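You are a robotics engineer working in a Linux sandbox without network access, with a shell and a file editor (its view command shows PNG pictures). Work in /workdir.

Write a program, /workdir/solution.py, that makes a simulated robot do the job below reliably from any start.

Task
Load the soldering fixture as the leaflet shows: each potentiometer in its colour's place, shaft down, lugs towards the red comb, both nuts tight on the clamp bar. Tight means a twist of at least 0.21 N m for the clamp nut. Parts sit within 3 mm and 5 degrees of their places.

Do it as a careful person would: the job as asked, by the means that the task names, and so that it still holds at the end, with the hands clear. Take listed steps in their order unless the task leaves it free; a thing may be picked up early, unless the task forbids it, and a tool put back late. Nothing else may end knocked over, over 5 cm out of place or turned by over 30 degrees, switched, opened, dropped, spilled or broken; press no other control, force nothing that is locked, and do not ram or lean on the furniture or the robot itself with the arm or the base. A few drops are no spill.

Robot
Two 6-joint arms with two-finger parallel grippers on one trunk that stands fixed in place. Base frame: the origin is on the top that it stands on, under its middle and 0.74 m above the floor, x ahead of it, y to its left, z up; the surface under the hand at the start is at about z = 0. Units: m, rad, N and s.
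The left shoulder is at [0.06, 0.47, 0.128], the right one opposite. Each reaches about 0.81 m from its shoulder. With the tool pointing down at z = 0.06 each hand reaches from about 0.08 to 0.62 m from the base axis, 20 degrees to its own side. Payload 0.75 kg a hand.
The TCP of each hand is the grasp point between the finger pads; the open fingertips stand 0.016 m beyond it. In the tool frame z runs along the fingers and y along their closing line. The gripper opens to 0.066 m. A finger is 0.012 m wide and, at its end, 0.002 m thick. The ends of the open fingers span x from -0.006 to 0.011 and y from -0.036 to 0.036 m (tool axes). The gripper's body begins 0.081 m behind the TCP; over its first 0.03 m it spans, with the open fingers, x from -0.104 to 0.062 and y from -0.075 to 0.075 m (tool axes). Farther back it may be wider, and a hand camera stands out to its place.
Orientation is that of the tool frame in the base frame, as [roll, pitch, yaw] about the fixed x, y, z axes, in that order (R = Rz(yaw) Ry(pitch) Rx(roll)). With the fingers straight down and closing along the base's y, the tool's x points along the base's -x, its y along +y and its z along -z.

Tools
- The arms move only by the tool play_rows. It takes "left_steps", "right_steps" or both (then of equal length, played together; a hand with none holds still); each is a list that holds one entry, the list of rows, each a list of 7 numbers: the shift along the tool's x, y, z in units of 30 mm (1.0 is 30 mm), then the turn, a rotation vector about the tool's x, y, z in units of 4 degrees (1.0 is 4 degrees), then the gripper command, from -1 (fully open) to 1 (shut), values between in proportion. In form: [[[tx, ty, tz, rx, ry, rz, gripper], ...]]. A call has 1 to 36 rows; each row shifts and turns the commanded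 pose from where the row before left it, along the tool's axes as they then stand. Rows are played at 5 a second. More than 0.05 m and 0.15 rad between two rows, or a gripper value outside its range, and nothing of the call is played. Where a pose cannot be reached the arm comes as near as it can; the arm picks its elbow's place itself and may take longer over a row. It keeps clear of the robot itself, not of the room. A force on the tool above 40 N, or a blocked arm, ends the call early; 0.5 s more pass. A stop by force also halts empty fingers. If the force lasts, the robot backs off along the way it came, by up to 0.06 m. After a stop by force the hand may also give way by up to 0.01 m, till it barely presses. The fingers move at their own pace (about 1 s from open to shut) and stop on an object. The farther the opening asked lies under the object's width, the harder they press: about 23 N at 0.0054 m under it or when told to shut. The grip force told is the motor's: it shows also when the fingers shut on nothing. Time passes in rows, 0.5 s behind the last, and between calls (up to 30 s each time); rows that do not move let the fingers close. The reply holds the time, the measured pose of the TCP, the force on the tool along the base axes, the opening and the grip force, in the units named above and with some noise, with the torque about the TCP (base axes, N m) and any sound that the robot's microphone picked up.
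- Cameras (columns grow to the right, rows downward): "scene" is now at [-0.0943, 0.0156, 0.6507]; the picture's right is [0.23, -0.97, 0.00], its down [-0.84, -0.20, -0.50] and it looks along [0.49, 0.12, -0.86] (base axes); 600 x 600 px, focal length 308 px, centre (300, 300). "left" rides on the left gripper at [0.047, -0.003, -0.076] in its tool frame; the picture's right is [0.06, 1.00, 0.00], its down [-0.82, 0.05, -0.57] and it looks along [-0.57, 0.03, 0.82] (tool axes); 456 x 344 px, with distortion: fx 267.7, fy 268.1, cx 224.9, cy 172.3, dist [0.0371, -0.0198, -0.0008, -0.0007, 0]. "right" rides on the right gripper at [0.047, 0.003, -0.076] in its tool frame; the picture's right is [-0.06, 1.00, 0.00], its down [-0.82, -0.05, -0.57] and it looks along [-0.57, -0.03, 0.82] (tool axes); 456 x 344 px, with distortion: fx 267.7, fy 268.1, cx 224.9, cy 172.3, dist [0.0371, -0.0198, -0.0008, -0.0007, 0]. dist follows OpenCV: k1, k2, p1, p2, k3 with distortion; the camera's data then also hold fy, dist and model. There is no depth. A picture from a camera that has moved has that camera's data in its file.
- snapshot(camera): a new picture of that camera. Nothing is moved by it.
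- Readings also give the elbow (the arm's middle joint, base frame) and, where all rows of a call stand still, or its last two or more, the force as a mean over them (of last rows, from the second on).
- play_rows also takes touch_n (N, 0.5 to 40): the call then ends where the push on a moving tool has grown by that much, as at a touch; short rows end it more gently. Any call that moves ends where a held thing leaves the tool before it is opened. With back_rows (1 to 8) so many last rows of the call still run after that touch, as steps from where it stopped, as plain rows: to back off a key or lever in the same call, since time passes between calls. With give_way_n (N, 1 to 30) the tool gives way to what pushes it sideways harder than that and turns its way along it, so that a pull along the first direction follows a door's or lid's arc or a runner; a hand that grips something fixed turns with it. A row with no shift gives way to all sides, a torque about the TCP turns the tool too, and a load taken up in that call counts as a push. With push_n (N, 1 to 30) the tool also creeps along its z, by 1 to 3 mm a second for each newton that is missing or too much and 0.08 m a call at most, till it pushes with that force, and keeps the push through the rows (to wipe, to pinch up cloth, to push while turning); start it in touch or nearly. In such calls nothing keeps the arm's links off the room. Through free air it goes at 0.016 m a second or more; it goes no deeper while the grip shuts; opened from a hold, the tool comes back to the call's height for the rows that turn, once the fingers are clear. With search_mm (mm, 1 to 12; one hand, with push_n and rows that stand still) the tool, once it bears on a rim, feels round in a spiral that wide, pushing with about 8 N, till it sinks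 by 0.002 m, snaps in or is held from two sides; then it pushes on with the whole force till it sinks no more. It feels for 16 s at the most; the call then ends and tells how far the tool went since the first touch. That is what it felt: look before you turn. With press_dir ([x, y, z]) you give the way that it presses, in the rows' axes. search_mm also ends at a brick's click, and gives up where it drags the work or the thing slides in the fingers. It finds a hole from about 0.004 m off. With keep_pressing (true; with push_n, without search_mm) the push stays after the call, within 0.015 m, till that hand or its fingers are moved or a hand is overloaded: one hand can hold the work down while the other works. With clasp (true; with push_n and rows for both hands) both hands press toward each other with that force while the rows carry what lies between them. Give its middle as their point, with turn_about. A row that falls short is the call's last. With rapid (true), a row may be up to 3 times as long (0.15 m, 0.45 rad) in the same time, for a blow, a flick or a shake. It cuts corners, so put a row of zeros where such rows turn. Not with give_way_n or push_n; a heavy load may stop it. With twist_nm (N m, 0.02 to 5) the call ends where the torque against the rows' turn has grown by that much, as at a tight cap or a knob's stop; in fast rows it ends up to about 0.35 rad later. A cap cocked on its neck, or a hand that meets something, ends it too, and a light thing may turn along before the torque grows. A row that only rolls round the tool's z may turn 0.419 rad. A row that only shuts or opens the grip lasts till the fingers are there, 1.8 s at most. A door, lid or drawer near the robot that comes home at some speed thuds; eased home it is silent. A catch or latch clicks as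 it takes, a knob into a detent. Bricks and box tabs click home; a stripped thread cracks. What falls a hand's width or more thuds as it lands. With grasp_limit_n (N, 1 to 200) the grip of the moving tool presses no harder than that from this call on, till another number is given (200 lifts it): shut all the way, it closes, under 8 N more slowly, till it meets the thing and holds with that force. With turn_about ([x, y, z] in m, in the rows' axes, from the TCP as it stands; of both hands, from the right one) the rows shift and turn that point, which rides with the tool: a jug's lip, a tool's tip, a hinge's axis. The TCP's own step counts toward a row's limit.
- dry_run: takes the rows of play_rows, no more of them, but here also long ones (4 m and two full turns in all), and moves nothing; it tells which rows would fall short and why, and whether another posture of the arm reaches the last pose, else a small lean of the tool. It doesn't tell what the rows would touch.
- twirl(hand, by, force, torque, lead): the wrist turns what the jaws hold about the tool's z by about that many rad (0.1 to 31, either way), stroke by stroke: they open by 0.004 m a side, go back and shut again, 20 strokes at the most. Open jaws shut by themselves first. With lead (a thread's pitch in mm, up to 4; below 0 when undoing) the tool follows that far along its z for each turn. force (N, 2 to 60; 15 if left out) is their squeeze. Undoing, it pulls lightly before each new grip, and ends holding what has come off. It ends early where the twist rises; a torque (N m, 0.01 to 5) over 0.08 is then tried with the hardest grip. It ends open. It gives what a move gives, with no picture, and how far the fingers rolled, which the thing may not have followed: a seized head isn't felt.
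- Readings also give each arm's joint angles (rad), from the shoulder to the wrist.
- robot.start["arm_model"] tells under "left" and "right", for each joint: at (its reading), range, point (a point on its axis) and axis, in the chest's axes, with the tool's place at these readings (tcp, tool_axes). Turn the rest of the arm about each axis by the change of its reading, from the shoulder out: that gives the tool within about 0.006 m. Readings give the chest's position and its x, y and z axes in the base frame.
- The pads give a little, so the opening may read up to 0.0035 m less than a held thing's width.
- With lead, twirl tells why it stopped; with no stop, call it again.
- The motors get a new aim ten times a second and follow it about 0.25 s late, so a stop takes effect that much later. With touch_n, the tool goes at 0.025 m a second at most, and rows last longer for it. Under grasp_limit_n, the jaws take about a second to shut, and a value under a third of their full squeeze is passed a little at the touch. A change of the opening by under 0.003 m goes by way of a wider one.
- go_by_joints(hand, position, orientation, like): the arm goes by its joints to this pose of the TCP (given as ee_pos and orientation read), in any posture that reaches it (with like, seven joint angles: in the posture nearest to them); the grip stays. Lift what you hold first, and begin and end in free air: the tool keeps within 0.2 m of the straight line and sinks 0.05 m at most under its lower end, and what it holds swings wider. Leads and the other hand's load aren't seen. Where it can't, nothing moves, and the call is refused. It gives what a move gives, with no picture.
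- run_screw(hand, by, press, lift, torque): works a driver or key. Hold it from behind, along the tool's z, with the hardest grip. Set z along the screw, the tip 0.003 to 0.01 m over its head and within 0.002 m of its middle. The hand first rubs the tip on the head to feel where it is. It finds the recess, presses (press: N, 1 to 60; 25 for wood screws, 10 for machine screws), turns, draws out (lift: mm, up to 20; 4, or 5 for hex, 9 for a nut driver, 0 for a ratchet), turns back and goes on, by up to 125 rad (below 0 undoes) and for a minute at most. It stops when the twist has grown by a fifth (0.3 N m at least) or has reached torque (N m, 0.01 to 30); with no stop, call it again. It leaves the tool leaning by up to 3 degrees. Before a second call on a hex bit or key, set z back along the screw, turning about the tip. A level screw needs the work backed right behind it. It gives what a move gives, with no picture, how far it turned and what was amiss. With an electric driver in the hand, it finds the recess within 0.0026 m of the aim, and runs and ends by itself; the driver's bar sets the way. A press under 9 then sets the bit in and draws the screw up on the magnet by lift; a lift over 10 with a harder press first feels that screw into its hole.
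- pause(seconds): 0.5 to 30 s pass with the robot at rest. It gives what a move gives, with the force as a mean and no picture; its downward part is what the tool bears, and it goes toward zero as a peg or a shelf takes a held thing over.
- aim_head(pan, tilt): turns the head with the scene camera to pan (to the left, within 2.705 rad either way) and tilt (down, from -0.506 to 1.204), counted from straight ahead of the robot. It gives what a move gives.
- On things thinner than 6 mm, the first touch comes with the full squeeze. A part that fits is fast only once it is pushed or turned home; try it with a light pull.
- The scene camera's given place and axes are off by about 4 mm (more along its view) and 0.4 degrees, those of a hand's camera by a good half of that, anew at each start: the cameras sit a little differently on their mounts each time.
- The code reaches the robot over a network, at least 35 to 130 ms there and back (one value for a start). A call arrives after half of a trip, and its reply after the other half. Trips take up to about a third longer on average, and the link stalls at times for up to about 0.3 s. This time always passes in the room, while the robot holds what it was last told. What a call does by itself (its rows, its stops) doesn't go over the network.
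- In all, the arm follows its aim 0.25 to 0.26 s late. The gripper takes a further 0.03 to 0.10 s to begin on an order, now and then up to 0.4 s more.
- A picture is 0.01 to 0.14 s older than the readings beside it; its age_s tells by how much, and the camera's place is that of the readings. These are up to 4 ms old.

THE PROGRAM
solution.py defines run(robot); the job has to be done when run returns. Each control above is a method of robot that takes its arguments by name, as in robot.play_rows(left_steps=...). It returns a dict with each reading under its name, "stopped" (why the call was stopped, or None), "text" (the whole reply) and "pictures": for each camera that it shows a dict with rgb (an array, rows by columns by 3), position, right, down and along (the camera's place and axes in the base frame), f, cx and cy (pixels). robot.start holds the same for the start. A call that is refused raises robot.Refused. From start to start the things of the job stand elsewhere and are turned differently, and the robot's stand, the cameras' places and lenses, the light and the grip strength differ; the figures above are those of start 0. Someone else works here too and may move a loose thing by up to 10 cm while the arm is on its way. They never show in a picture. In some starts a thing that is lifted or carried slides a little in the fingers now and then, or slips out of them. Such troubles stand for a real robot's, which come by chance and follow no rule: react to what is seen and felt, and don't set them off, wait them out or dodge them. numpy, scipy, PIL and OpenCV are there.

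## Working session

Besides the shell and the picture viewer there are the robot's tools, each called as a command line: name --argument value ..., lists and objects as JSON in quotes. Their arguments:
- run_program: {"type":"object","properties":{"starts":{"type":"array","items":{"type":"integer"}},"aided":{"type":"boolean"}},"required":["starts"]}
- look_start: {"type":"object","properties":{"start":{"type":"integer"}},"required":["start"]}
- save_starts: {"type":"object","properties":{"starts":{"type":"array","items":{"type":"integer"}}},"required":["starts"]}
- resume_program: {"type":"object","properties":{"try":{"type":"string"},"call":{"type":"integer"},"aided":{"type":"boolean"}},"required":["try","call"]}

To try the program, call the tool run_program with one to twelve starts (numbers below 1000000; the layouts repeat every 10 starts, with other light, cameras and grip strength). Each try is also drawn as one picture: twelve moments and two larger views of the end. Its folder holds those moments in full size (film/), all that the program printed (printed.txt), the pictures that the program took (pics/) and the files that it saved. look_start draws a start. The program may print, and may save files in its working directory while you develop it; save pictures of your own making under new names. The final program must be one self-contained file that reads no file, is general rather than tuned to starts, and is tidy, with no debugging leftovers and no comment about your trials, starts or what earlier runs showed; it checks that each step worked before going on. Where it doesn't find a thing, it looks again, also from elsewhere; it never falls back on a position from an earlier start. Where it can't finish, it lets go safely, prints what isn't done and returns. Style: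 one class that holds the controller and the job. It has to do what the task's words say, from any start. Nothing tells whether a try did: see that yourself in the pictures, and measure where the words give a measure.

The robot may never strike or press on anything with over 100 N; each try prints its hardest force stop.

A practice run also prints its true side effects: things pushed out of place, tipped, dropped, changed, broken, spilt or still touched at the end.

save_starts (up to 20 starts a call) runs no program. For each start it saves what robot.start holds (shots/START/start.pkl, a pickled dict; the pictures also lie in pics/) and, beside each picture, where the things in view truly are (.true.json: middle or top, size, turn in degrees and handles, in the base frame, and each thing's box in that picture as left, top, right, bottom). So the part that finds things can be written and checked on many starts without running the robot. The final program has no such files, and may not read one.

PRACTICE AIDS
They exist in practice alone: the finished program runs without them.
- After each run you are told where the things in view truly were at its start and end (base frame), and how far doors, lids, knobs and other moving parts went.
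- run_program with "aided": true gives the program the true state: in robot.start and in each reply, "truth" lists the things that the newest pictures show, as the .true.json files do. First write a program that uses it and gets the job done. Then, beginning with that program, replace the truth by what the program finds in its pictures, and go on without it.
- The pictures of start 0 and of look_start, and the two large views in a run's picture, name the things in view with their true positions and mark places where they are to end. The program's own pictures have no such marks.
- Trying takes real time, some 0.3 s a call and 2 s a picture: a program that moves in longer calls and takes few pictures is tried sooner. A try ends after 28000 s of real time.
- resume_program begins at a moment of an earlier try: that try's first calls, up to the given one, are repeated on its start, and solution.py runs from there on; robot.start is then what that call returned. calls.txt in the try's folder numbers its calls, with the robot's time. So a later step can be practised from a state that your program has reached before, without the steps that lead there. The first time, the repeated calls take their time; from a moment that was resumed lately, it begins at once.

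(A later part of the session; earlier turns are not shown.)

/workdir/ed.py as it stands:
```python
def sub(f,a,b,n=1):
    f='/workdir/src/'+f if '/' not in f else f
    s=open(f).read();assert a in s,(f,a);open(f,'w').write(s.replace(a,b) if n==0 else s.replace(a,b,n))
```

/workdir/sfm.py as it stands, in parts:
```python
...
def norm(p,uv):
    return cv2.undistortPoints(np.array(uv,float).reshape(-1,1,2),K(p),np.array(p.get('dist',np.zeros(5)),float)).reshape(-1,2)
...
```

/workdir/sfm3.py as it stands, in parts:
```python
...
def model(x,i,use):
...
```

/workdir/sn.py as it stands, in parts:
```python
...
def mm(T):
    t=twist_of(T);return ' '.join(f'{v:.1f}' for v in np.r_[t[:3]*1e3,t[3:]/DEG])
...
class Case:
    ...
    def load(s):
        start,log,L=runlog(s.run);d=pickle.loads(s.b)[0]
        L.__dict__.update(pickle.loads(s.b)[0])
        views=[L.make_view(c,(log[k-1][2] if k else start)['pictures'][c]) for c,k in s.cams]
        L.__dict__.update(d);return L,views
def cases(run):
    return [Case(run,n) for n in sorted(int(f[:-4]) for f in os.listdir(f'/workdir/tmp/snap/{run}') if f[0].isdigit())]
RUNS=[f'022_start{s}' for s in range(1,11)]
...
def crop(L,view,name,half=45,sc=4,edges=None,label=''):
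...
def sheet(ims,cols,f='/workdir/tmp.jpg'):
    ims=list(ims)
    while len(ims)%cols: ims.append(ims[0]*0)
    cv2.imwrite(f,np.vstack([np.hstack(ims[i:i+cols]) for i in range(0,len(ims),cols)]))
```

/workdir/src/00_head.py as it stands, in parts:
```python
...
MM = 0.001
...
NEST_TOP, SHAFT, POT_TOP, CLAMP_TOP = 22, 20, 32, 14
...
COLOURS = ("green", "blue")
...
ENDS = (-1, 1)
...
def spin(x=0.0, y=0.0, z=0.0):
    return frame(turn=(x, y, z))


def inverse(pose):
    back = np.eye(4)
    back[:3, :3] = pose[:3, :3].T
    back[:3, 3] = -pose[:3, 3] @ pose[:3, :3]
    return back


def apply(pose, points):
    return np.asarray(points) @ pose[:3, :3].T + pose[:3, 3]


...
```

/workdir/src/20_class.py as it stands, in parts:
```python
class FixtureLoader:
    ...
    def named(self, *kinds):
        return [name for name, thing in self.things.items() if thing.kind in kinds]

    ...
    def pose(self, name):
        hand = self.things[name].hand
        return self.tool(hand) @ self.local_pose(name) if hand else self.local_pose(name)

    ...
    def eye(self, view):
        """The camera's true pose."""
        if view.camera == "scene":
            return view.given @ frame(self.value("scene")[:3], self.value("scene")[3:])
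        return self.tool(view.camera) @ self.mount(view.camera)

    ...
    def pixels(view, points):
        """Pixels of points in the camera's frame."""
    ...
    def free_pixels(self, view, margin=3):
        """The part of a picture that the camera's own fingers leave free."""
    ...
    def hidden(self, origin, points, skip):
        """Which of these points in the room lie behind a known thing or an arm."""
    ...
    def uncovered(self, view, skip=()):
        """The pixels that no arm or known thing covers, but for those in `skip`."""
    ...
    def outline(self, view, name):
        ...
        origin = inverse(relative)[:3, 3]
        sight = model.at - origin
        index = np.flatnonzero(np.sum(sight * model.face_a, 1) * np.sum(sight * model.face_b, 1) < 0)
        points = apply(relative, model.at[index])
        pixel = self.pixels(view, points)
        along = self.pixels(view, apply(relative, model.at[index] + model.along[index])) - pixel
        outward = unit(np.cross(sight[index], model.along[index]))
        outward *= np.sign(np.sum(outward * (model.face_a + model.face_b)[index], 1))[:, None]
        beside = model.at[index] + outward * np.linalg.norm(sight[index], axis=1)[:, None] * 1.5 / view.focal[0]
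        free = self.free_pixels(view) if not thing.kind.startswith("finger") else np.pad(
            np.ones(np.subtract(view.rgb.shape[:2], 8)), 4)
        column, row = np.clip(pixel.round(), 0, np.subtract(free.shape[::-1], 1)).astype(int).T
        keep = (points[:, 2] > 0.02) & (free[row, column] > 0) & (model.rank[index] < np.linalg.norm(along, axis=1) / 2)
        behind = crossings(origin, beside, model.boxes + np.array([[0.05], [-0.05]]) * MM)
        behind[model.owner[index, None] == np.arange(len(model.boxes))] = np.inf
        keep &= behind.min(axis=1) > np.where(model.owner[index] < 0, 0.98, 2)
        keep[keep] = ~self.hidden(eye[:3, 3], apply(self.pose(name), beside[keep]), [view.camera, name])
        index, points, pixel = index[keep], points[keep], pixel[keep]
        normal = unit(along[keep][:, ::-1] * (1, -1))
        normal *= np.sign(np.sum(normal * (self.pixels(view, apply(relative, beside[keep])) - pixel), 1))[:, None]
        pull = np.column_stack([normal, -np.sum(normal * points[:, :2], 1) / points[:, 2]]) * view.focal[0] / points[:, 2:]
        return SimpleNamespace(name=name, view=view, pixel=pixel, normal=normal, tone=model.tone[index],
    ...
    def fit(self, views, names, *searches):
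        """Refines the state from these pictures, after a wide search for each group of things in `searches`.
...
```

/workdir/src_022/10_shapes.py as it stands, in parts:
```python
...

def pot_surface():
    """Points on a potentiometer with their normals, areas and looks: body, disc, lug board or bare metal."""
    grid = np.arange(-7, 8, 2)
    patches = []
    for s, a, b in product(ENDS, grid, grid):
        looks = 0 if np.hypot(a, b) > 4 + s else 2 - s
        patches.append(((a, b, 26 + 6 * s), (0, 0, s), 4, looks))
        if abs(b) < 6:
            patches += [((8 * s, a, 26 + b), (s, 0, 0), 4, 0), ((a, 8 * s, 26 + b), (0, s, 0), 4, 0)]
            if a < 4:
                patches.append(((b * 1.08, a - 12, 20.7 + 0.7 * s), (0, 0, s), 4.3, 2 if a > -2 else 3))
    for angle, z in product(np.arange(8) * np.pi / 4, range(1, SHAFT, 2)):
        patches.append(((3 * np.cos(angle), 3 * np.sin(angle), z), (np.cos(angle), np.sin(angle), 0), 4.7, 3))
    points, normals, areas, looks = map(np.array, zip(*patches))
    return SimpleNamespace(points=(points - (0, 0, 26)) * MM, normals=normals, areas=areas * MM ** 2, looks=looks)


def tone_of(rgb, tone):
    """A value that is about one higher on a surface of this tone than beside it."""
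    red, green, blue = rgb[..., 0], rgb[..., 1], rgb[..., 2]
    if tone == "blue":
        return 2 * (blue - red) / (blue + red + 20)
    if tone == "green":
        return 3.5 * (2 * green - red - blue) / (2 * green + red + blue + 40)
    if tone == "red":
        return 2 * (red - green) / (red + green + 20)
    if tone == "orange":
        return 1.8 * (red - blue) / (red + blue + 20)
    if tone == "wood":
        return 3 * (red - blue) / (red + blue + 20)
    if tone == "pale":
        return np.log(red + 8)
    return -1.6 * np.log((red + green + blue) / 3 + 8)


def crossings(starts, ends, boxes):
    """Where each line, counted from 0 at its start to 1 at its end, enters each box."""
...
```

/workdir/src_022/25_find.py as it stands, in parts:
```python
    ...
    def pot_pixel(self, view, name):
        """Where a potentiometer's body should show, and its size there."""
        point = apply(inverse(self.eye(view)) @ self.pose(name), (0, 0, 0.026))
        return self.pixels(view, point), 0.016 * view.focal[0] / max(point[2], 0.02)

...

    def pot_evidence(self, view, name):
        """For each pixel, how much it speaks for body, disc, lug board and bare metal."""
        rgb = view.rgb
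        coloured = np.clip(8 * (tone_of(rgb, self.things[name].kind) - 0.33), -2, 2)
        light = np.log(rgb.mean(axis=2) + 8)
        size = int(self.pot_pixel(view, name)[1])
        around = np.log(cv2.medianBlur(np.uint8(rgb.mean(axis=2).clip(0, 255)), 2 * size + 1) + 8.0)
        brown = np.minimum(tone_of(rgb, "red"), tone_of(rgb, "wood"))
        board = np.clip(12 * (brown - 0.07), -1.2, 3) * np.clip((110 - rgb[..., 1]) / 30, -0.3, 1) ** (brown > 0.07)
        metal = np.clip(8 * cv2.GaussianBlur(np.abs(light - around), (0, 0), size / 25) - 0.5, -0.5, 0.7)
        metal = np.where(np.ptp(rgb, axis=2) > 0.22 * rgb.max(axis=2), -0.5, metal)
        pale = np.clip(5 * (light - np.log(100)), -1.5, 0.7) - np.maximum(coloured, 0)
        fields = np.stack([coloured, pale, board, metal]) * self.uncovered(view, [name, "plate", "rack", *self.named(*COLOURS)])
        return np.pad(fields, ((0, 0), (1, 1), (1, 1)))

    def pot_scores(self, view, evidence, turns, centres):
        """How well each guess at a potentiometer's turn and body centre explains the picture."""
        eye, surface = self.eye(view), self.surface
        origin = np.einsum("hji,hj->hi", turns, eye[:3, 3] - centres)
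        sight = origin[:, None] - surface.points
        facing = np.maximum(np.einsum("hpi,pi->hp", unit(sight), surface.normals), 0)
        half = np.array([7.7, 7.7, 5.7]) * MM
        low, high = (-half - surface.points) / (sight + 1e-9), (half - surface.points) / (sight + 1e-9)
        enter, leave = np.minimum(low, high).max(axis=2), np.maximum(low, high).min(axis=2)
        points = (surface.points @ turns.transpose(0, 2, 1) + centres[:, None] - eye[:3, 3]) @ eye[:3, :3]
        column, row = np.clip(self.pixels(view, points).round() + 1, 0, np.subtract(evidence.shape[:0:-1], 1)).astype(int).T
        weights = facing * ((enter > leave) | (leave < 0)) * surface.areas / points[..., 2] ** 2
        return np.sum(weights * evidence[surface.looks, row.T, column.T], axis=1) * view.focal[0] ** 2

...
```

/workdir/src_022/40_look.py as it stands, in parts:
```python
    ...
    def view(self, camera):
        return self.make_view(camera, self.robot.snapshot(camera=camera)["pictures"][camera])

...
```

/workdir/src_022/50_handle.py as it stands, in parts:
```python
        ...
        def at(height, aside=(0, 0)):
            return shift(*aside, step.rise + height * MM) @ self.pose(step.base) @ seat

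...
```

View /workdir/tmp.jpg

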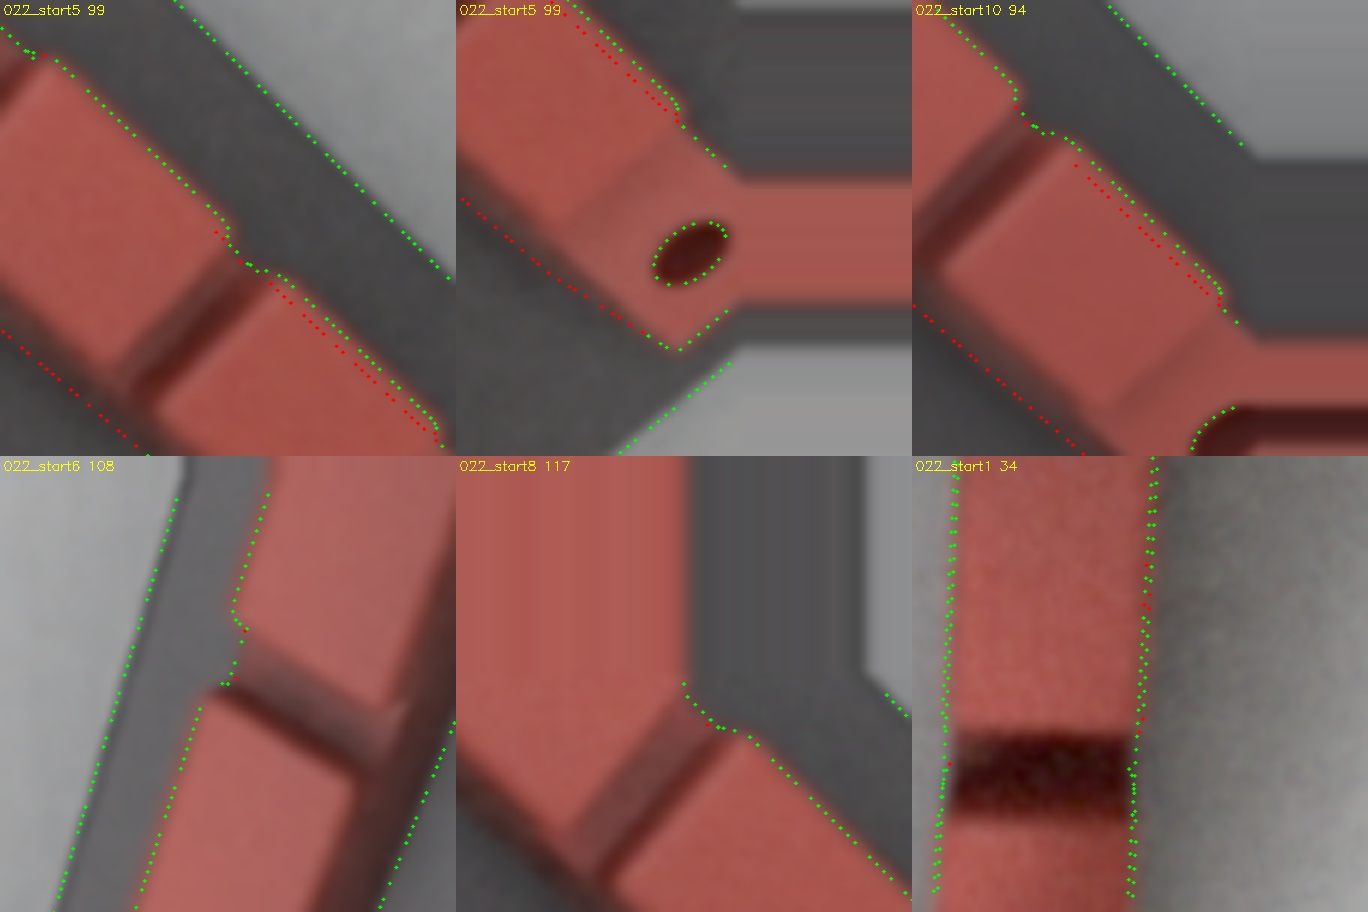

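```bash
cd /workdir; python - <<'E'
from ed import sub
sub('20_class.py','''        beside = model.at[index] + outward * np.linalg.norm(sight[index], axis=1)[:, None] * 1.5 / view.focal[0]
''','''        outward *= np.linalg.norm(sight[index], axis=1)[:, None] / view.focal[0]
        beside = model.at[index] + 1.5 * outward
''')
sub('20_class.py','crossings(origin, beside, model.boxes','crossings(origin, model.at[index] + 0.4 * outward, model.boxes')
E
cat > t16.py <<'E'
from sn import *
# 4-way lug scores in all close views
out=[]
for run in RUNS[int(sys.argv[1])::2]:
  for c in cases(run):
    if 'look' not in c.stack or c.cams[0][0]=='scene' or not c.searches or not c.searches[-1] and 'inspect' not in c.stack: continue
    names=[n for n in (c.searches[-1] or c.names) if n.startswith(COLOURS)]
    if not names: continue
    L,V=c.load();m=L.fit(V,c.names,*c.searches)
    for n in names:
        if m.get(n,0)<0.55: continue
        P=L.pose(n);px,size=L.pot_pixel(V[0],n)
        turns=np.array([(P@spin(z=k*np.pi/2))[:3,:3] for k in range(4)]);cen=np.tile(apply(P,(0,0,.026)),(4,1))
        s=L.pot_scores(V[0],L.pot_evidence(V[0],n),turns,cen)/size**2
        o=(inverse(P)@L.eye(V[0]))[:3,3]*1e3
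        out.append((run,c.n,n,c.stack[-2],s,o,size))
pickle.dump(out,open(f'tmp/four{sys.argv[1]}.pkl','wb'))
E
python t16.py 0 & python t16.py 1; wait; python - <<'E'
import pickle,numpy as np
np.set_printoptions(precision=2,suppress=True,linewidth=200)
o=pickle.load(open('/workdir/tmp/four0.pkl','rb'))+pickle.load(open('/workdir/tmp/four1.pkl','rb'))
for k in sorted({x[3] for x in o}):
    d=np.array([x[4][0]-x[4][1:].max() for x in o if x[3]==k]);print(k,len(d),np.percentile(d,[0,5,25,50,75]))
for x in o:
    if x[4][0]-x[4][1:].max()<0.05: print(x[:4],x[4]-x[4][0],x[5].round(),round(x[6]))
E
```

```text
check_load 111 [-0.14 -0.14 -0.05  0.06  0.09]
confirm 59 [-0.05 -0.    0.23  0.36  0.49]
inspect 72 [-0.16 -0.15 -0.09 -0.    0.07]
seat 45 [-0.19 -0.13 -0.06  0.05  0.13]
('022_start1', 67, 'green 11', 'seat') [ 0.   -0.19 -0.02 -0.19] [-40.  -2. 146.] 35
('022_start1', 69, 'green 3', 'check_load') [0.   0.   0.14 0.  ] [  2. -43. 115.] 44
('022_start1', 71, 'green 3', 'check_load') [ 0.    0.    0.14 -0.  ] [  1. -42. 116.] 44
('022_start1', 73, 'green 3', 'check_load') [0.   0.   0.14 0.  ] [  1. -42. 116.] 44
('022_start1', 75, 'green 3', 'seat') [ 0.   -0.05  0.02 -0.05] [  1. -43. 141.] 36
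('022_start1', 80, 'green 1', 'check_load') [0.   0.   0.14 0.  ] [  2. -42. 115.] 44
('022_start1', 82, 'green 1', 'check_load') [0.   0.   0.14 0.  ] [  1. -42. 115.] 44
('022_start1', 84, 'green 1', 'seat') [ 0.   -0.08  0.07 -0.08] [  2. -42. 140.] 36
('022_start1', 96, 'green 12', 'check_load') [ 0.   -0.    0.05 -0.  ] [  1. -26. 120.] 44
('022_start1', 98, 'green 12', 'check_load') [ 0.    0.    0.05 -0.  ] [  1. -31. 114.] 47
('022_start1', 99, 'green 12', 'check_load') [ 0.   -0.    0.06 -0.  ] [  1. -31. 113.] 47
('022_start1', 100, 'green 12', 'check_load') [0.   0.   0.06 0.  ] [  1. -31. 113.] 47
('022_start1', 101, 'green 12', 'check_load') [ 0.    0.    0.05 -0.  ] [  1. -32. 113.] 47
('022_start1', 102, 'green 12', 'check_load') [ 0.   -0.    0.05 -0.  ] [  1. -33. 112.] 47
('022_start1', 103, 'green 12', 'check_load') [0.   0.   0.06 0.  ] [  1. -32. 112.] 47
('022_start1', 104, 'green 12', 'check_load') [0.   0.   0.04 0.  ] [  1. -32. 112.] 47
('022_start1', 105, 'green 12', 'check_load') [ 0.    0.    0.06 -0.  ] [  1. -32. 112.] 47
('022_start1', 106, 'green 12', 'check_load') [ 0.   -0.    0.06 -0.  ] [  0. -32. 112.] 47
('022_start5', 48, 'green 4', 'seat') [ 0.   -0.17 -0.05 -0.17] [-43.  -5. 142.] 36
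('022_start5', 57, 'green 2', 'seat') [ 0.   -0.12  0.03 -0.12] [-32.  -4. 148.] 35
('022_start5', 61, 'green 3', 'confirm') [ 0.    0.05 -0.12 -0.28] [  5. -43. 139.] 36
('022_start5', 62, 'green 3', 'check_load') [0.   0.01 0.14 0.  ] [  5. -44. 115.] 44
('022_start5', 63, 'green 3', 'check_load') [0.   0.   0.14 0.  ] [  5. -44. 116.] 43
('022_start5', 64, 'green 3', 'seat') [0.   0.   0.15 0.  ] [  3. -46. 141.] 36
('022_start5', 75, 'blue 7', 'confirm') [ 0.   -0.07 -0.19  0.01] [-49.  -7. 138.] 36
('022_start5', 95, 'blue 5', 'check_load') [ 0.   -0.1  -0.04 -0.1 ] [ 45.   5. 114.] 44
('022_start5', 96, 'blue 5', 'check_load') [ 0.   -0.08 -0.03 -0.08] [ 44.   5. 114.] 44
('022_start5', 97, 'blue 5', 'seat') [ 0.   -0.18  0.01 -0.18] [ 42.   5. 141.] 36
('022_start5', 98, 'green 3', 'inspect') [ 0.    0.    0.08 -0.01] [-57. -42. 180.] 33
('022_start5', 99, 'green 1', 'inspect') [0.   0.   0.16 0.  ] [-56. -45. 180.] 33
('022_start5', 99, 'green 2', 'inspect') [ 0.   -0.03  0.12 -0.03] [ 99. -43. 179.] 24
('022_start5', 99, 'green 3', 'inspect') [ 0.   -0.07  0.09 -0.07] [ 34. -44. 180.] 27
('022_start5', 99, 'blue 6', 'inspect') [ 0.   -0.12  0.04 -0.12] [  4. -42. 180.] 29
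('022_start5', 99, 'blue 7', 'inspect') [ 0.   -0.07  0.09 -0.07] [ 67. -42. 180.] 26
('022_start5', 99, 'blue 8', 'inspect') [ 0.   -0.01  0.15 -0.01] [-28. -43. 179.] 31
('022_start5', 100, 'green 1', 'inspect') [ 0.   -0.07  0.08 -0.07] [ 41. -43. 177.] 27
('022_start5', 100, 'blue 5', 'inspect') [ 0.   -0.08  0.09 -0.08] [  9. -40. 178.] 29
('022_start5', 100, 'blue 6', 'inspect') [0.   0.   0.15 0.  ] [101. -41. 178.] 24
('022_start5', 100, 'blue 8', 'inspect') [ 0.   -0.07  0.09 -0.07] [ 70. -43. 178.] 26
('022_start7', 38, 'green 4', 'check_load') [0.   0.   0.02 0.  ] [ 25.   1. 118.] 46
('022_start7', 39, 'green 4', 'check_load') [0.   0.   0.02 0.  ] [ 24.   1. 118.] 46
('022_start7', 40, 'green 4', 'seat') [0.   0.   0.11 0.  ] [ 25.  -1. 144.] 37
('022_start7', 45, 'green 1', 'check_load') [0.   0.   0.02 0.  ] [ 36.   1. 114.] 46
('022_start7', 46, 'green 1', 'check_load') [0.   0.   0.03 0.  ] [ 36.   1. 114.] 46
('022_start7', 48, 'green 1', 'seat') [0. 0. 0. 0.] [ 33.   1. 142.] 37
('022_start7', 58, 'green 2', 'check_load') [0.   0.01 0.14 0.02] [  1. -39. 113.] 46
('022_start7', 60, 'green 2', 'check_load') [0.   0.   0.14 0.  ] [  1. -38. 112.] 46
('022_start7', 61, 'green 2', 'seat') [ 0.   -0.08  0.07 -0.08] [  1. -38. 140.] 37
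('022_start9', 61, 'green 4', 'check_load') [ 0.   -0.08 -0.04 -0.08] [ 31.   3. 125.] 42
('022_start9', 62, 'green 4', 'check_load') [ 0.   -0.05 -0.01 -0.05] [ 30.   3. 125.] 42
('022_start9', 63, 'green 4', 'seat') [0.  0.  0.1 0. ] [ 30.   2. 153.] 33
('022_start2', 51, 'green 1', 'check_load') [0.   0.   0.14 0.04] [  1. -39. 119.] 43
('022_start2', 53, 'green 1', 'check_load') [0.   0.   0.06 0.  ] [  3. -36. 120.] 43
('022_start2', 55, 'green 1', 'check_load') [0.   0.   0.06 0.  ] [  5. -36. 118.] 44
('022_start2', 56, 'green 1', 'seat') [ 0.   -0.08  0.08 -0.08] [  4. -38. 145.] 35
('022_start6', 51, 'green 11', 'confirm') [0. 0. 0. 0.] [  0. -48. 142.] 35
('022_start6', 52, 'green 11', 'check_load') [0.   0.02 0.14 0.02] [  3. -45. 116.] 43
('022_start6', 53, 'green 11', 'check_load') [0.   0.   0.14 0.  ] [  3. -45. 117.] 43
('022_start6', 54, 'green 11', 'seat') [0.   0.   0.14 0.  ] [  3. -46. 143.] 35
('022_start6', 59, 'green 3', 'check_load') [0.   0.   0.07 0.  ] [  3. -31. 122.] 43
('022_start6', 60, 'green 3', 'check_load') [0.   0.   0.06 0.  ] [  3. -31. 123.] 43
('022_start6', 61, 'green 3', 'seat') [ 0.   -0.08  0.07 -0.08] [  3. -32. 150.] 34
('022_start6', 66, 'green 4', 'check_load') [0.   0.01 0.13 0.  ] [  3. -47. 115.] 43
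('022_start6', 67, 'green 4', 'check_load') [ 0.   -0.    0.14 -0.  ] [  3. -47. 115.] 43
('022_start6', 68, 'green 4', 'seat') [ 0.   -0.08  0.07 -0.08] [  3. -47. 143.] 35
('022_start6', 79, 'blue 7', 'check_load') [0.   0.   0.06 0.  ] [ 47.   3. 115.] 43
('022_start6', 80, 'blue 7', 'check_load') [0.   0.   0.06 0.  ] [ 46.   3. 115.] 43
('022_start6', 82, 'blue 7', 'seat') [0.   0.   0.19 0.  ] [ 47.   1. 143.] 35
('022_start6', 87, 'blue 8', 'check_load') [ 0.   -0.04 -0.01 -0.04] [-15.  -3. 126.] 43
('022_start6', 88, 'blue 8', 'check_load') [ 0.   -0.06 -0.02 -0.06] [-14.  -3. 126.] 43
('022_start6', 107, 'green 1', 'inspect') [ 0.   -0.14  0.04 -0.14] [-26. -25. 177.] 30
('022_start6', 107, 'green 4', 'inspect') [0.   0.   0.04 0.  ] [-214.  -25.  175.] 18
('022_start6', 107, 'blue 5', 'inspect') [0.   0.   0.06 0.  ] [-182.  -23.  177.] 20
('022_start6', 107, 'blue 6', 'inspect') [0.  0.  0.1 0. ] [-244.  -21.  176.] 17
('022_start6', 107, 'blue 8', 'inspect') [ 0.   -0.02  0.09 -0.02] [-151.  -23.  177.] 21
('022_start6', 107, 'green 11', 'inspect') [ 0.   -0.12 -0.03 -0.12] [-56. -23. 178.] 27
('022_start6', 108, 'blue 6', 'inspect') [ 0.   -0.08  0.01 -0.08] [-151.  -23.  180.] 21
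('022_start6', 108, 'blue 7', 'inspect') [0. 0. 0. 0.] [  5. -25. 182.] 32
('022_start6', 109, 'blue 5', 'inspect') [0.   0.02 0.12 0.  ] [  7. -23. 179.] 33
('022_start6', 128, 'green 1', 'inspect') [ 0.   -0.07 -0.05 -0.07] [ 17. -44. 179.] 28
('022_start6', 128, 'green 11', 'inspect') [ 0.   -0.06 -0.05 -0.06] [-15. -43. 180.] 28
('022_start6', 129, 'green 1', 'inspect') [ 0.   -0.06 -0.02 -0.06] [108. -46. 181.] 27
('022_start6', 129, 'green 3', 'inspect') [ 0.   -0.04 -0.02 -0.04] [ 13. -48. 181.] 28
('022_start6', 129, 'green 4', 'inspect') [ 0.   -0.06 -0.01 -0.06] [-79. -47. 181.] 28
('022_start6', 129, 'blue 5', 'inspect') [ 0.   -0.07 -0.04 -0.07] [-48. -47. 181.] 28
('022_start6', 129, 'green 11', 'inspect') [ 0.   -0.07 -0.02 -0.07] [ 77. -47. 181.] 27
('022_start6', 130, 'blue 5', 'inspect') [ 0.   -0.07 -0.02 -0.07] [ 46. -47. 180.] 28
('022_start6', 130, 'blue 8', 'inspect') [ 0.   -0.08 -0.05 -0.08] [ 78. -47. 179.] 28
('022_start8', 36, 'green 4', 'check_load') [ 0.   -0.02 -0.02 -0.02] [-39.  -4. 124.] 41
('022_start8', 37, 'green 4', 'check_load') [ 0.   -0.02 -0.02 -0.02] [-38.  -4. 124.] 41
('022_start8', 38, 'green 4', 'seat') [ 0.   -0.07  0.08 -0.07] [-38.  -3. 152.] 33
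('022_start8', 50, 'green 1', 'check_load') [0.   0.02 0.14 0.01] [  4. -48. 118.] 42
('022_start8', 52, 'green 1', 'check_load') [0.   0.   0.13 0.  ] [  5. -49. 115.] 43
('022_start8', 54, 'green 1', 'seat') [0.   0.   0.06 0.  ] [  4. -48. 141.] 36
('022_start8', 81, 'blue 6', 'confirm') [ 0.   -0.09 -0.3  -0.  ] [-45.  -4. 149.] 34
('022_start8', 82, 'blue 6', 'check_load') [ 0.   -0.05 -0.05 -0.05] [-45.  -4. 121.] 41
('022_start8', 92, 'green 1', 'inspect') [ 0.   -0.11 -0.04 -0.11] [-121.  -26.  176.] 23
('022_start8', 92, 'green 2', 'inspect') [ 0.   -0.14 -0.04 -0.14] [-56. -24. 178.] 27
('022_start8', 92, 'green 3', 'inspect') [0.   0.   0.08 0.  ] [-215.  -25.  173.] 18
('022_start8', 92, 'green 4', 'inspect') [ 0.   -0.14  0.04 -0.14] [-20. -24. 178.] 30
('022_start8', 92, 'blue 5', 'inspect') [0.  0.  0.1 0. ] [-247.  -23.  172.] 17
('022_start8', 92, 'blue 6', 'inspect') [0.   0.   0.09 0.  ] [-182.  -22.  177.] 20
('022_start8', 92, 'blue 7', 'inspect') [ 0.   -0.13  0.01 -0.13] [-90. -23. 178.] 25
('022_start8', 92, 'blue 8', 'inspect') [ 0.   -0.04  0.09 -0.04] [-151.  -25.  176.] 21
('022_start8', 93, 'blue 5', 'inspect') [ 0.   -0.03  0.06 -0.03] [-155.  -19.  176.] 21
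('022_start8', 93, 'blue 7', 'inspect') [ 0.   -0.03  0.    0.  ] [  5. -21. 180.] 33
('022_start8', 94, 'blue 6', 'inspect') [ 0.   -0.08  0.02  0.  ] [  7. -23. 180.] 33
('022_start10', 40, 'green 2', 'seat') [ 0.   -0.14 -0.05 -0.14] [-45.  -0. 146.] 34
('022_start10', 51, 'green 3', 'check_load') [ 0.    0.    0.02 -0.02] [ 12.   0. 128.] 42
('022_start10', 52, 'green 3', 'check_load') [0.   0.   0.03 0.  ] [ 12.   0. 128.] 42
('022_start10', 53, 'green 3', 'seat') [0.   0.   0.03 0.  ] [ 10.  -1. 156.] 33
('022_start10', 67, 'green 1', 'seat') [ 0.   -0.12 -0.04 -0.12] [ -0.  41. 146.] 35
('022_start10', 76, 'blue 7', 'check_load') [ 0.   -0.04 -0.05 -0.04] [-45.  -0. 119.] 42
('022_start10', 77, 'blue 7', 'check_load') [ 0.   -0.04 -0.04 -0.04] [-45.  -0. 119.] 42
('022_start10', 83, 'blue 5', 'check_load') [ 0.   -0.01 -0.01 -0.01] [-45.   0. 119.] 42
('022_start10', 84, 'blue 5', 'check_load') [ 0.   -0.04 -0.04 -0.04] [-44.   0. 119.] 42
('022_start10', 85, 'blue 5', 'seat') [0. 0. 0. 0.] [-44.   1. 146.] 34
('022_start10', 90, 'blue 6', 'check_load') [ 0.   -0.06 -0.04 -0.06] [ 30.   0. 125.] 42
('022_start10', 91, 'blue 6', 'check_load') [ 0.   -0.04 -0.02 -0.04] [ 30.   0. 124.] 42
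('022_start10', 92, 'blue 6', 'seat') [ 0.   -0.15  0.   -0.15] [ 27.  -1. 152.] 34
('022_start10', 93, 'green 2', 'inspect') [ 0.   -0.16 -0.05 -0.16] [ 37. -40. 180.] 27
('022_start10', 93, 'green 4', 'inspect') [ 0.    0.    0.12 -0.  ] [-59. -41. 178.] 34
('022_start10', 93, 'blue 8', 'inspect') [ 0.   -0.03  0.05 -0.11] [-28. -40. 179.] 31
('022_start10', 94, 'green 1', 'inspect') [0.   0.   0.16 0.  ] [-55. -41. 177.] 34
('022_start10', 94, 'green 4', 'inspect') [ 0.   -0.07  0.09 -0.07] [ 37. -42. 177.] 28
('022_start10', 94, 'blue 5', 'inspect') [ 0.   -0.01  0.15 -0.01] [-25. -42. 177.] 32
('022_start10', 94, 'blue 7', 'inspect') [ 0.   -0.1   0.07 -0.1 ] [  8. -42. 177.] 29
('022_start10', 94, 'blue 8', 'inspect') [ 0.   -0.07  0.09 -0.07] [ 68. -42. 178.] 26
('022_start10', 95, 'green 1', 'inspect') [ 0.   -0.07  0.09 -0.07] [ 39. -41. 178.] 27
('022_start10', 95, 'blue 5', 'inspect') [ 0.   -0.07  0.09 -0.07] [ 71. -42. 178.] 26
('022_start10', 95, 'blue 6', 'inspect') [ 0.   -0.08  0.09 -0.08] [ 10. -41. 178.] 29
('022_start10', 117, 'blue 12', 'confirm') [0.   0.05 0.05 0.05] [ -1. 107. -47.] 34
('022_start10', 118, 'blue 12', 'check_load') [ 0.    0.04 -0.25  0.04] [  0.  84. -32.] 42
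```

```bash
cd /workdir; cat > t17.py <<'E'
from sn import *
ims=[]
run=sys.argv[1];name=sys.argv[2]
for n in map(int,sys.argv[3:]):
    c=Case(run,n);L,V=c.load();m=L.fit(V,c.names,*c.searches);print(n,c.stack[-3:],m.get(name),mm(L.pose(name)) if name in L.things else None)
    if name in L.things: ims.append(crop(L,V[0],name,50,4,[e for e in L.edges if e.name==name],f'{n}'))
sheet(ims,3)
E
grep -n "green 3" runs/022_start5/printed.txt | grep -E "identify|plan" | cut -c1-200; python t17.py 022_start5 'green 3' 59 60 61 62 63 64
```

```text
296:[195 344s] identify green 3 True 390.16 34.52 -0.00 -0.07 -0.01 -147.96
297:[195 344s] plan green 3 390.16 34.52 -0.00 -0.07 -0.01 -147.96 left grasp 0.00 2.60 42.00 -127.28 127.28 0.00 seat 0.7
59 ['identify', 'identify', 'settle_pot'] 0.8414634146341463 388.7 35.2 3.5 -2.0 0.1 -148.3
60 ['identify', 'identify', 'settle_pot'] 0.8641975308641975 390.3 34.5 -0.0 -0.1 -0.0 -147.8
61 ['pick', 'confirm', 'look'] 0.9777777777777777 390.1 34.5 -0.0 -0.0 0.0 -147.9
62 ['insert', 'check_load', 'look'] 1.0 345.4 141.9 50.4 0.5 -0.2 -90.4
63 ['insert', 'check_load', 'look'] 0.967741935483871 346.8 141.5 38.7 0.2 0.1 -89.8
64 ['load', 'seat', 'look'] 0.9418604651162791 345.9 141.9 13.7 -0.9 1.3 -89.4
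```

View /workdir/tmp.jpg

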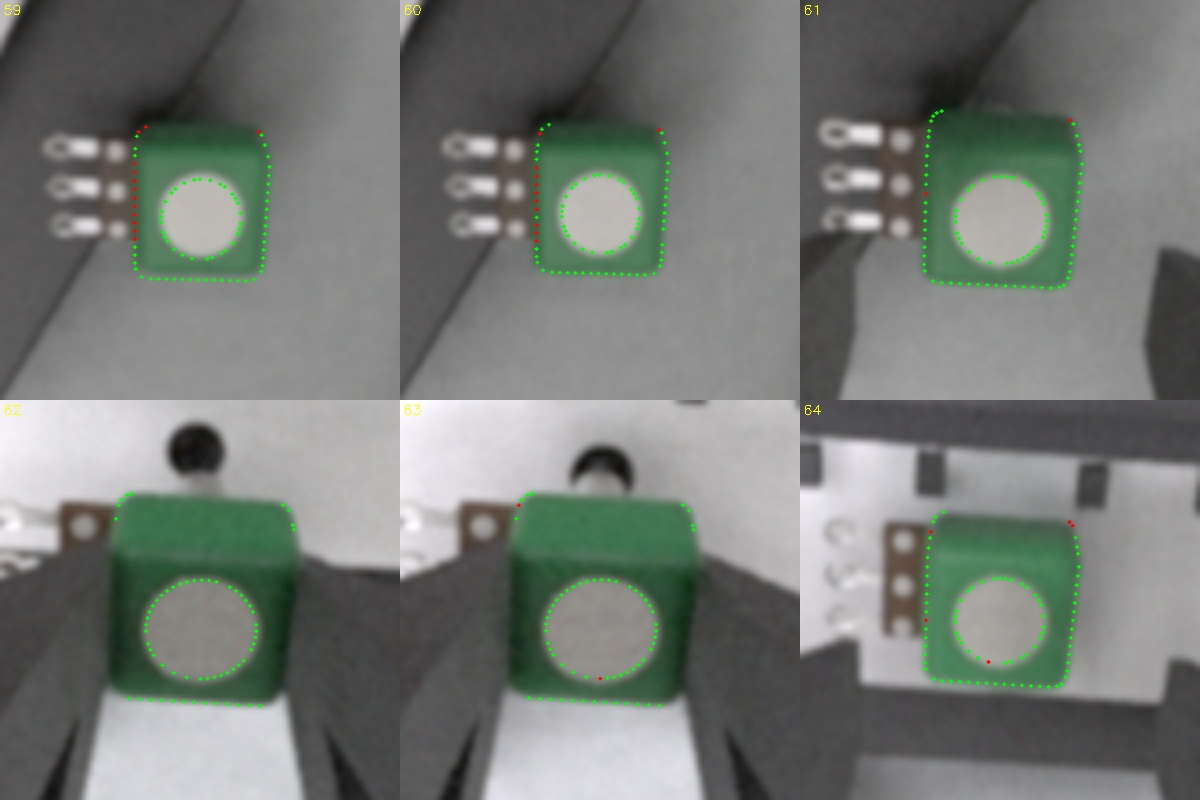

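```bash
cd /workdir; cat > t16.py <<'E'
from sn import *
# rectified patches of the lug board's place in the 4 directions, in all close views
out=[]
gx,gy=np.meshgrid(np.arange(-9,9.1,.5),-np.arange(8,22.1,.5))
for run in RUNS[int(sys.argv[1])::2]:
  for c in cases(run):
    if 'look' not in c.stack or c.cams[0][0]=='scene' or not c.searches or not c.searches[-1] and 'inspect' not in c.stack: continue
    names=[n for n in (c.searches[-1] or c.names) if n.startswith(COLOURS)]
    if not names: continue
    L,V=c.load();m=L.fit(V,c.names,*c.searches);v=V[0]
    for n in names:
        if m.get(n,0)<0.55: continue
        P=L.pose(n);px,size=L.pot_pixel(v,n);eye=L.eye(v);free=L.free_pixels(v,1)
        for k in range(4):
            Q=P@spin(z=k*np.pi/2);o=(inverse(Q)@eye)[:3,3]
            pts=np.stack([gx,gy,gx*0+(21.5 if o[2]>0.021 else 20)],-1).reshape(-1,3)*MM
            pix=np.float32(L.pixels(v,apply(inverse(eye)@Q,pts))).reshape(*gx.shape,2)
            vis=cv2.remap(free,pix,None,cv2.INTER_NEAREST).ravel()>0
            vis&=crossings(o,pts,L.shapes['green'].boxes[:2]).min(1)>0.999
            vis&=~L.hidden(eye[:3,3],apply(Q,pts),[v.camera,n])
            out.append((run,c.n,n,c.stack[-2],k,cv2.remap(v.rgb,pix,None,cv2.INTER_LINEAR),vis.reshape(gx.shape),o*1e3,size))
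pickle.dump(out,open(f'tmp/four{sys.argv[1]}.pkl','wb'))
E
python t16.py 0 & python t16.py 1; wait; cat > t18.py <<'E'
import pickle,numpy as np,cv2
o=pickle.load(open('/workdir/tmp/four0.pkl','rb'))+pickle.load(open('/workdir/tmp/four1.pkl','rb'))
rng=np.random.default_rng(0)
a=[x for x in o if x[4]==0 and x[6][2:10].mean()>0.5];print(len(o),len(a))
ims=[]
for i in rng.permutation(len(a))[:110]:
    x=a[i];im=(255*(x[5].clip(0,255)/255)**.7).astype(np.uint8)[...,::-1].copy();im[~x[6]]//=3
    ims.append(cv2.resize(im,None,fx=3,fy=3,interpolation=cv2.INTER_CUBIC))
m=sum(x[5]*x[6][...,None] for x in a)/sum(x[6] for x in a)[...,None]
ims[0]=cv2.resize((255*(m.clip(0,255)/255)**.7).astype(np.uint8)[...,::-1],None,fx=3,fy=3,interpolation=cv2.INTER_CUBIC)
cv2.imwrite('tmp.jpg',np.vstack([np.hstack(ims[i:i+11]) for i in range(0,110,11)]))
E
python t18.py
```

```text
1148 193
```

View /workdir/tmp.jpg

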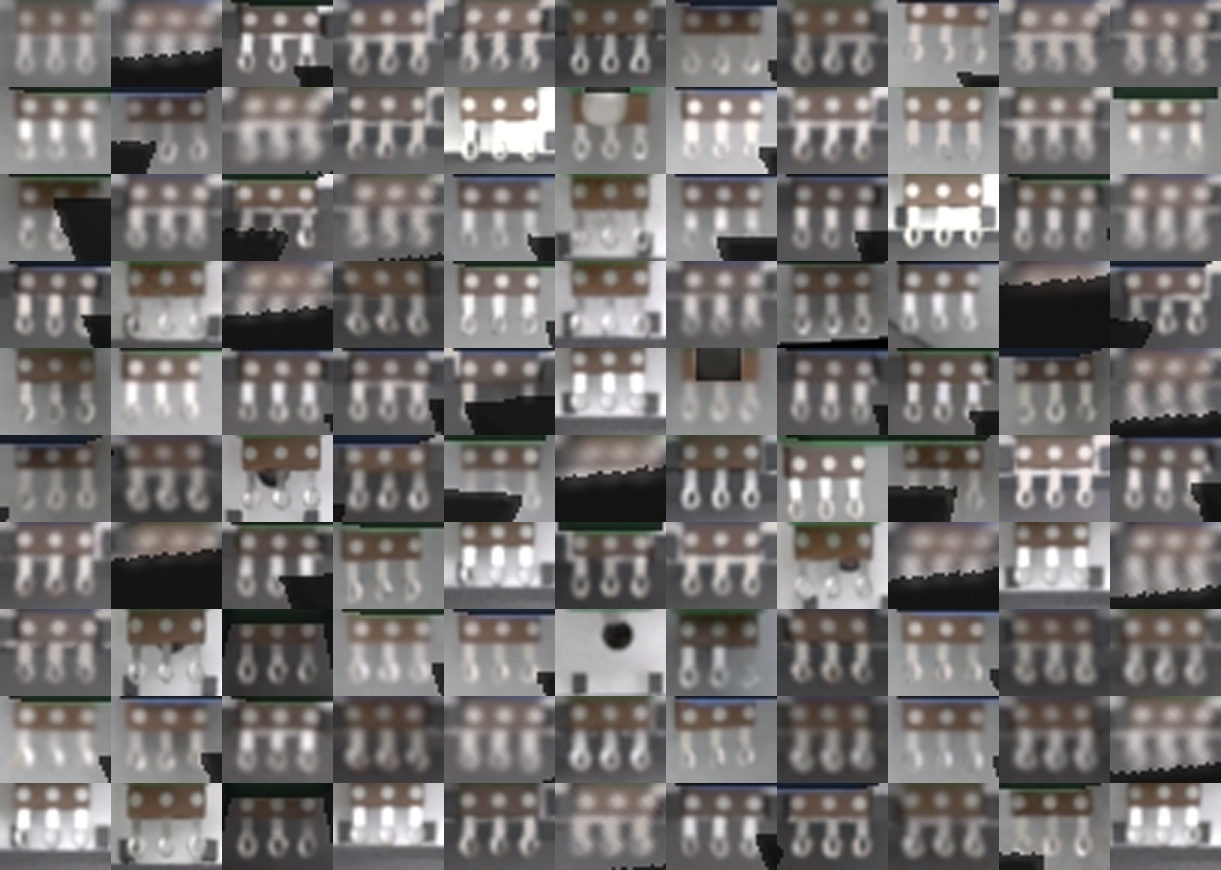

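```bash
cd /workdir; cat > t18.py <<'E'
import pickle,numpy as np,cv2
np.set_printoptions(precision=3,suppress=True,linewidth=200)
o=pickle.load(open('/workdir/tmp/four0.pkl','rb'))+pickle.load(open('/workdir/tmp/four1.pkl','rb'))
o=[x for x in o if not (x[0]=='022_start5' and x[2]=='green 3') and not (x[0]=='022_start10' and x[2]=='blue 12')]
gx,gy=np.meshgrid(np.arange(-9,9.1,.5),-np.arange(8,22.1,.5))
board=(abs(gx)<=6)&(gy<=-8.9)&(gy>=-12.6)
riv=board&(np.hypot((gx+2.5)%5-2.5,gy+10.7)<1.6)
B=board&~riv
P=[0,1,5,25,50,75,95,99,100]
for lab,sel in (('true',lambda x:x[4]==0),('other',lambda x:x[4]!=0)):
    a=[(x,x[5][B&x[6]]) for x in o if sel(x) and x[6][B].mean()>0.3]
    print(lab,len(a))
    for nm,f in (('rg',lambda r,g,b:(r-g)/(r+g+20)),('rb',lambda r,g,b:(r-b)/(r+b+20)),('gb',lambda r,g,b:(g-b)/(g+b+20)),('min',lambda r,g,b:np.minimum((r-g)/(r+g+20),(r-b)/(r+b+20))),('g',lambda r,g,b:g)):
        v=np.array([np.mean(f(*p.T)) for _,p in a]);print('  ',nm,np.percentile(v,P))
        if nm=='min':
            for i in (np.argsort(v)[:5] if lab=='true' else np.argsort(-v)[:5]): print('      ',a[i][0][:5],v[i].round(3),a[i][1].mean(0),round(a[i][0][8]))
E
python t18.py
```

```text
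true 195
   rg [-0.039  0.023  0.038  0.058  0.069  0.096  0.133  0.147  0.156]
   rb [0.026 0.04  0.058 0.092 0.119 0.168 0.258 0.294 0.343]
   gb [-0.02  -0.011  0.002  0.028  0.051  0.082  0.134  0.169  0.199]
   min [-0.039  0.011  0.03   0.054  0.066  0.094  0.133  0.147  0.156]
       ('022_start2', 42, 'green 2', 'confirm', 0) -0.039 [93.65  98.232 85.04 ] 36
       ('022_start10', 85, 'blue 5', 'seat', 0) 0.01 [57.559 51.72  54.723] 34
       ('022_start10', 74, 'blue 8', 'seat', 0) 0.012 [59.422 53.343 56.226] 35
       ('022_start9', 60, 'green 4', 'confirm', 0) 0.012 [66.574 65.21  53.355] 33
       ('022_start10', 89, 'blue 6', 'confirm', 0) 0.02 [47.622 41.548 45.213] 33
   g [ 22.804  24.115  29.795  43.412  55.817  76.152 102.459 115.668 116.324]
other 471
   rg [-0.225 -0.113 -0.035 -0.01  -0.001  0.006  0.022  0.028  0.034]
   rb [-0.305 -0.089 -0.035 -0.01  -0.001  0.007  0.036  0.051  0.062]
   gb [-0.16  -0.054 -0.027 -0.01   0.     0.013  0.032  0.073  0.149]
   min [-0.305 -0.139 -0.047 -0.019 -0.008  0.001  0.022  0.028  0.034]
       ('022_start10', 60, 'green 4', 'seat', 2) 0.034 [265.376 247.502 233.113] 34
       ('022_start10', 51, 'green 3', 'check_load', 1) 0.031 [218.064 204.172 192.764] 42
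       ('022_start10', 53, 'green 3', 'seat', 1) 0.031 [230.617 216.189 203.721] 33
       ('022_start10', 93, 'blue 8', 'inspect', 1) 0.03 [224.691 210.874 200.858] 31
       ('022_start10', 52, 'green 3', 'check_load', 1) 0.03 [224.318 210.677 198.434] 42
   g [ 40.954  47.337  59.047  86.153 110.759 140.652 196.649 222.05  247.502]
```

```bash
cd /workdir; python - <<'E'
from ed import sub
s=open('src/10_shapes.py').read()
a=s.index('def pot_surface');b=s.index('def tone_of')
s=s[:a]+'''def pot_surface():
    """Points on a potentiometer with their normals, areas and looks: body, disc, lug board, shaft or lug."""
    grid = np.arange(-7, 8, 2)
    patches = []
    for s, a, b in product(ENDS, grid, grid):
        patches.append(((a, b, 26 + 6 * s), (0, 0, s), 4, 0 if np.hypot(a, b) > 4 + s else 2 - s))
        if abs(b) < 6:
            patches += [((8 * s, a, 26 + b), (s, 0, 0), 4, 0), ((a, 8 * s, 26 + b), (0, s, 0), 4, 0)]
    for s, x, y in product(ENDS, (-5, -2.5, 0, 2.5, 5), (-9.1, -10.7, -12.5, -14.5, -16.3, -19.5)):
        on_board = y > -13 and (x % 5 or y != -10.7)
        if on_board or x % 5 == 0:
            patches.append(((x, y, 20.7 + 0.7 * s), (0, 0, s), 5, 2 if on_board else 4))
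    for angle, z in product(np.arange(8) * np.pi / 4, range(1, SHAFT, 2)):
        patches.append(((3 * np.cos(angle), 3 * np.sin(angle), z), (np.cos(angle), np.sin(angle), 0), 4.7, 3))
    points, normals, areas, looks = map(np.array, zip(*patches))
    return SimpleNamespace(points=(points - (0, 0, 26)) * MM, normals=normals, areas=areas * MM ** 2, looks=looks)


'''+s[b:]
open('src/10_shapes.py','w').write(s)
s=open('src/25_find.py').read()
a=s.index('    def pot_evidence');b=s.index('    def pot_scores')
s=s[:a]+'''    def pot_evidence(self, view, name):
        """For each pixel, how much it speaks for body, disc, lug board, shaft and lug."""
        rgb, size = view.rgb, self.pot_pixel(view, name)[1]
        coloured = np.clip(8 * (tone_of(rgb, self.things[name].kind) - 0.33), -2, 2)
        light = np.log(rgb.mean(axis=2) + 8)
        around = np.log(cv2.medianBlur(np.uint8(rgb.mean(axis=2).clip(0, 255)), 2 * int(size) + 1) + 8.0)
        brown = np.minimum.reduce([8 * tone_of(rgb, "wood") - 1.1, 20 * tone_of(rgb, "red"), (140 - rgb[..., 1]) / 15])
        tinted = np.ptp(rgb, axis=2) > 0.22 * rgb.max(axis=2)
        shaft = np.clip(8 * cv2.GaussianBlur(np.abs(light - around), (0, 0), size / 25) - 0.5, -0.5, 0.5)
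        lug = np.clip(14 * (light - cv2.GaussianBlur(light, (0, 0), size / 9)) - 0.4, -0.8, 1.5)
        disc = np.clip(3 * (light - np.log(70)), -1.5, 0.6) - np.maximum(coloured, 0)
        behind = ["plate", "nest", *self.named(*COLOURS)]
        board = np.clip(brown, -1.5, 2) * self.uncovered(view, behind)
        fields = np.stack([coloured, disc, board, np.where(tinted, -0.5, shaft), np.where(coloured > 0, -1, lug)])
        return np.pad(fields * self.uncovered(view, ["rack", *behind]), ((0, 0), (1, 1), (1, 1)))

'''+s[b:]
open('src/25_find.py','w').write(s)
E
cat > t19.py <<'E'
from sn import *
# stores close views of pots with fitted state, for quick tests
out=[]
for run in RUNS[int(sys.argv[1])::2]:
  for c in cases(run):
    if 'look' not in c.stack or c.cams[0][0]=='scene' or not c.searches or not c.searches[-1] and 'inspect' not in c.stack: continue
    if c.stack[-3:-1]==['work','inspect']: continue
    names=[n for n in (c.searches[-1] or c.names) if n.startswith(COLOURS)]
    if not names: continue
    L,V=c.load();m=L.fit(V,c.names,*c.searches)
    out.append((run,c.n,c.stack[-2],[n for n in names if m.get(n,0)>0.55],L.state.copy()))
pickle.dump(out,open(f'tmp/close{sys.argv[1]}.pkl','wb'))
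E
python t19.py 0 & python t19.py 1; wait
cat > t20.py <<'E'
from sn import *
o=[]
for run,n,where,names,state in pickle.load(open('tmp/close0.pkl','rb'))+pickle.load(open('tmp/close1.pkl','rb')):
    L,V=Case(run,n).load();L.state=state
    for name in names:
        P=L.pose(name);px,size=L.pot_pixel(V[0],name)
        turns=np.array([(P@spin(y=f*np.pi)@spin(z=k*np.pi/2))[:3,:3] for f in (0,1) for k in range(4)]);cen=np.tile(apply(P,(0,0,.026)),(8,1))
        s=L.pot_scores(V[0],L.pot_evidence(V[0],name),turns,cen)/size**2
        o.append((run,n,name,where,s[0]-s[1:4].max(),s[0]-s[4:].max(),s[0],round(size)))
bad=lambda x:(x[0],x[2]) in (('022_start5','green 3'),('022_start10','blue 12'))
for k in sorted({x[3] for x in o}):
    d=np.array([x[4:7] for x in o if x[3]==k and not bad(x)]);print(k,len(d),*np.percentile(d,[0,5,25,50,75],axis=0).T)
for x in o:
    if bad(x) or min(x[4:6])<-0.03: print(x[:4],np.array(x[4:]))
E
python t20.py
```

```text
check_load 108 [-0.08 -0.06  0.02  0.09  0.17] [-0.01  0.13  0.44  0.52  0.6 ] [0.7  0.77 0.98 1.12 1.32]
confirm 57 [-0.03  0.1   0.36  0.47  0.62] [0.   0.29 0.57 0.79 0.93] [0.   1.42 1.77 1.91 2.16]
inspect 58 [-0.    0.    0.28  0.52  0.72] [-0.    0.04  0.73  1.01  1.18] [0.22 0.37 1.32 1.52 2.07]
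seat 44 [0.26 0.27 0.39 0.45 0.57] [0.42 0.46 0.75 0.81 0.94] [1.53 1.59 1.71 1.81 2.  ]
('022_start1', 101, 'green 12', 'check_load') [-0.05  0.04  0.85 47.  ]
('022_start1', 102, 'green 12', 'check_load') [-0.06 -0.01  0.8  47.  ]
('022_start1', 105, 'green 12', 'check_load') [-0.07  0.03  0.7  47.  ]
('022_start5', 61, 'green 3', 'confirm') [-0.8   0.08  1.37 36.  ]
('022_start5', 62, 'green 3', 'check_load') [-0.19  0.32  0.98 44.  ]
('022_start5', 63, 'green 3', 'check_load') [-0.08  0.4   1.08 43.  ]
('022_start5', 64, 'green 3', 'seat') [-0.63  0.03  1.28 36.  ]
('022_start5', 81, 'blue 6', 'check_load') [-0.04  0.36  0.97 43.  ]
('022_start5', 98, 'green 3', 'inspect') [ 0.    0.    0.22 33.  ]
('022_start5', 99, 'green 3', 'inspect') [-0.83  0.25  1.42 27.  ]
('022_start2', 42, 'green 2', 'confirm') [-0.03  0.09  1.45 36.  ]
('022_start4', 42, 'green 2', 'check_load') [-0.08  0.39  0.98 44.  ]
('022_start4', 43, 'green 2', 'check_load') [-0.05  0.43  1.08 44.  ]
('022_start6', 91, 'blue 5', 'check_load') [-0.05  0.39  1.04 42.  ]
('022_start8', 36, 'green 4', 'check_load') [-0.08  0.36  0.75 41.  ]
('022_start8', 37, 'green 4', 'check_load') [-0.07  0.39  0.93 41.  ]
('022_start8', 74, 'blue 8', 'check_load') [-0.06  0.41  0.92 42.  ]
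('022_start8', 82, 'blue 6', 'check_load') [-0.04  0.46  0.95 41.  ]
('022_start10', 83, 'blue 5', 'check_load') [-0.06  0.51  1.05 42.  ]
('022_start10', 117, 'blue 12', 'confirm') [-0.09 -0.32  0.83 34.  ]
('022_start10', 118, 'blue 12', 'check_load') [-0.12 -0.26  0.02 42.  ]
```

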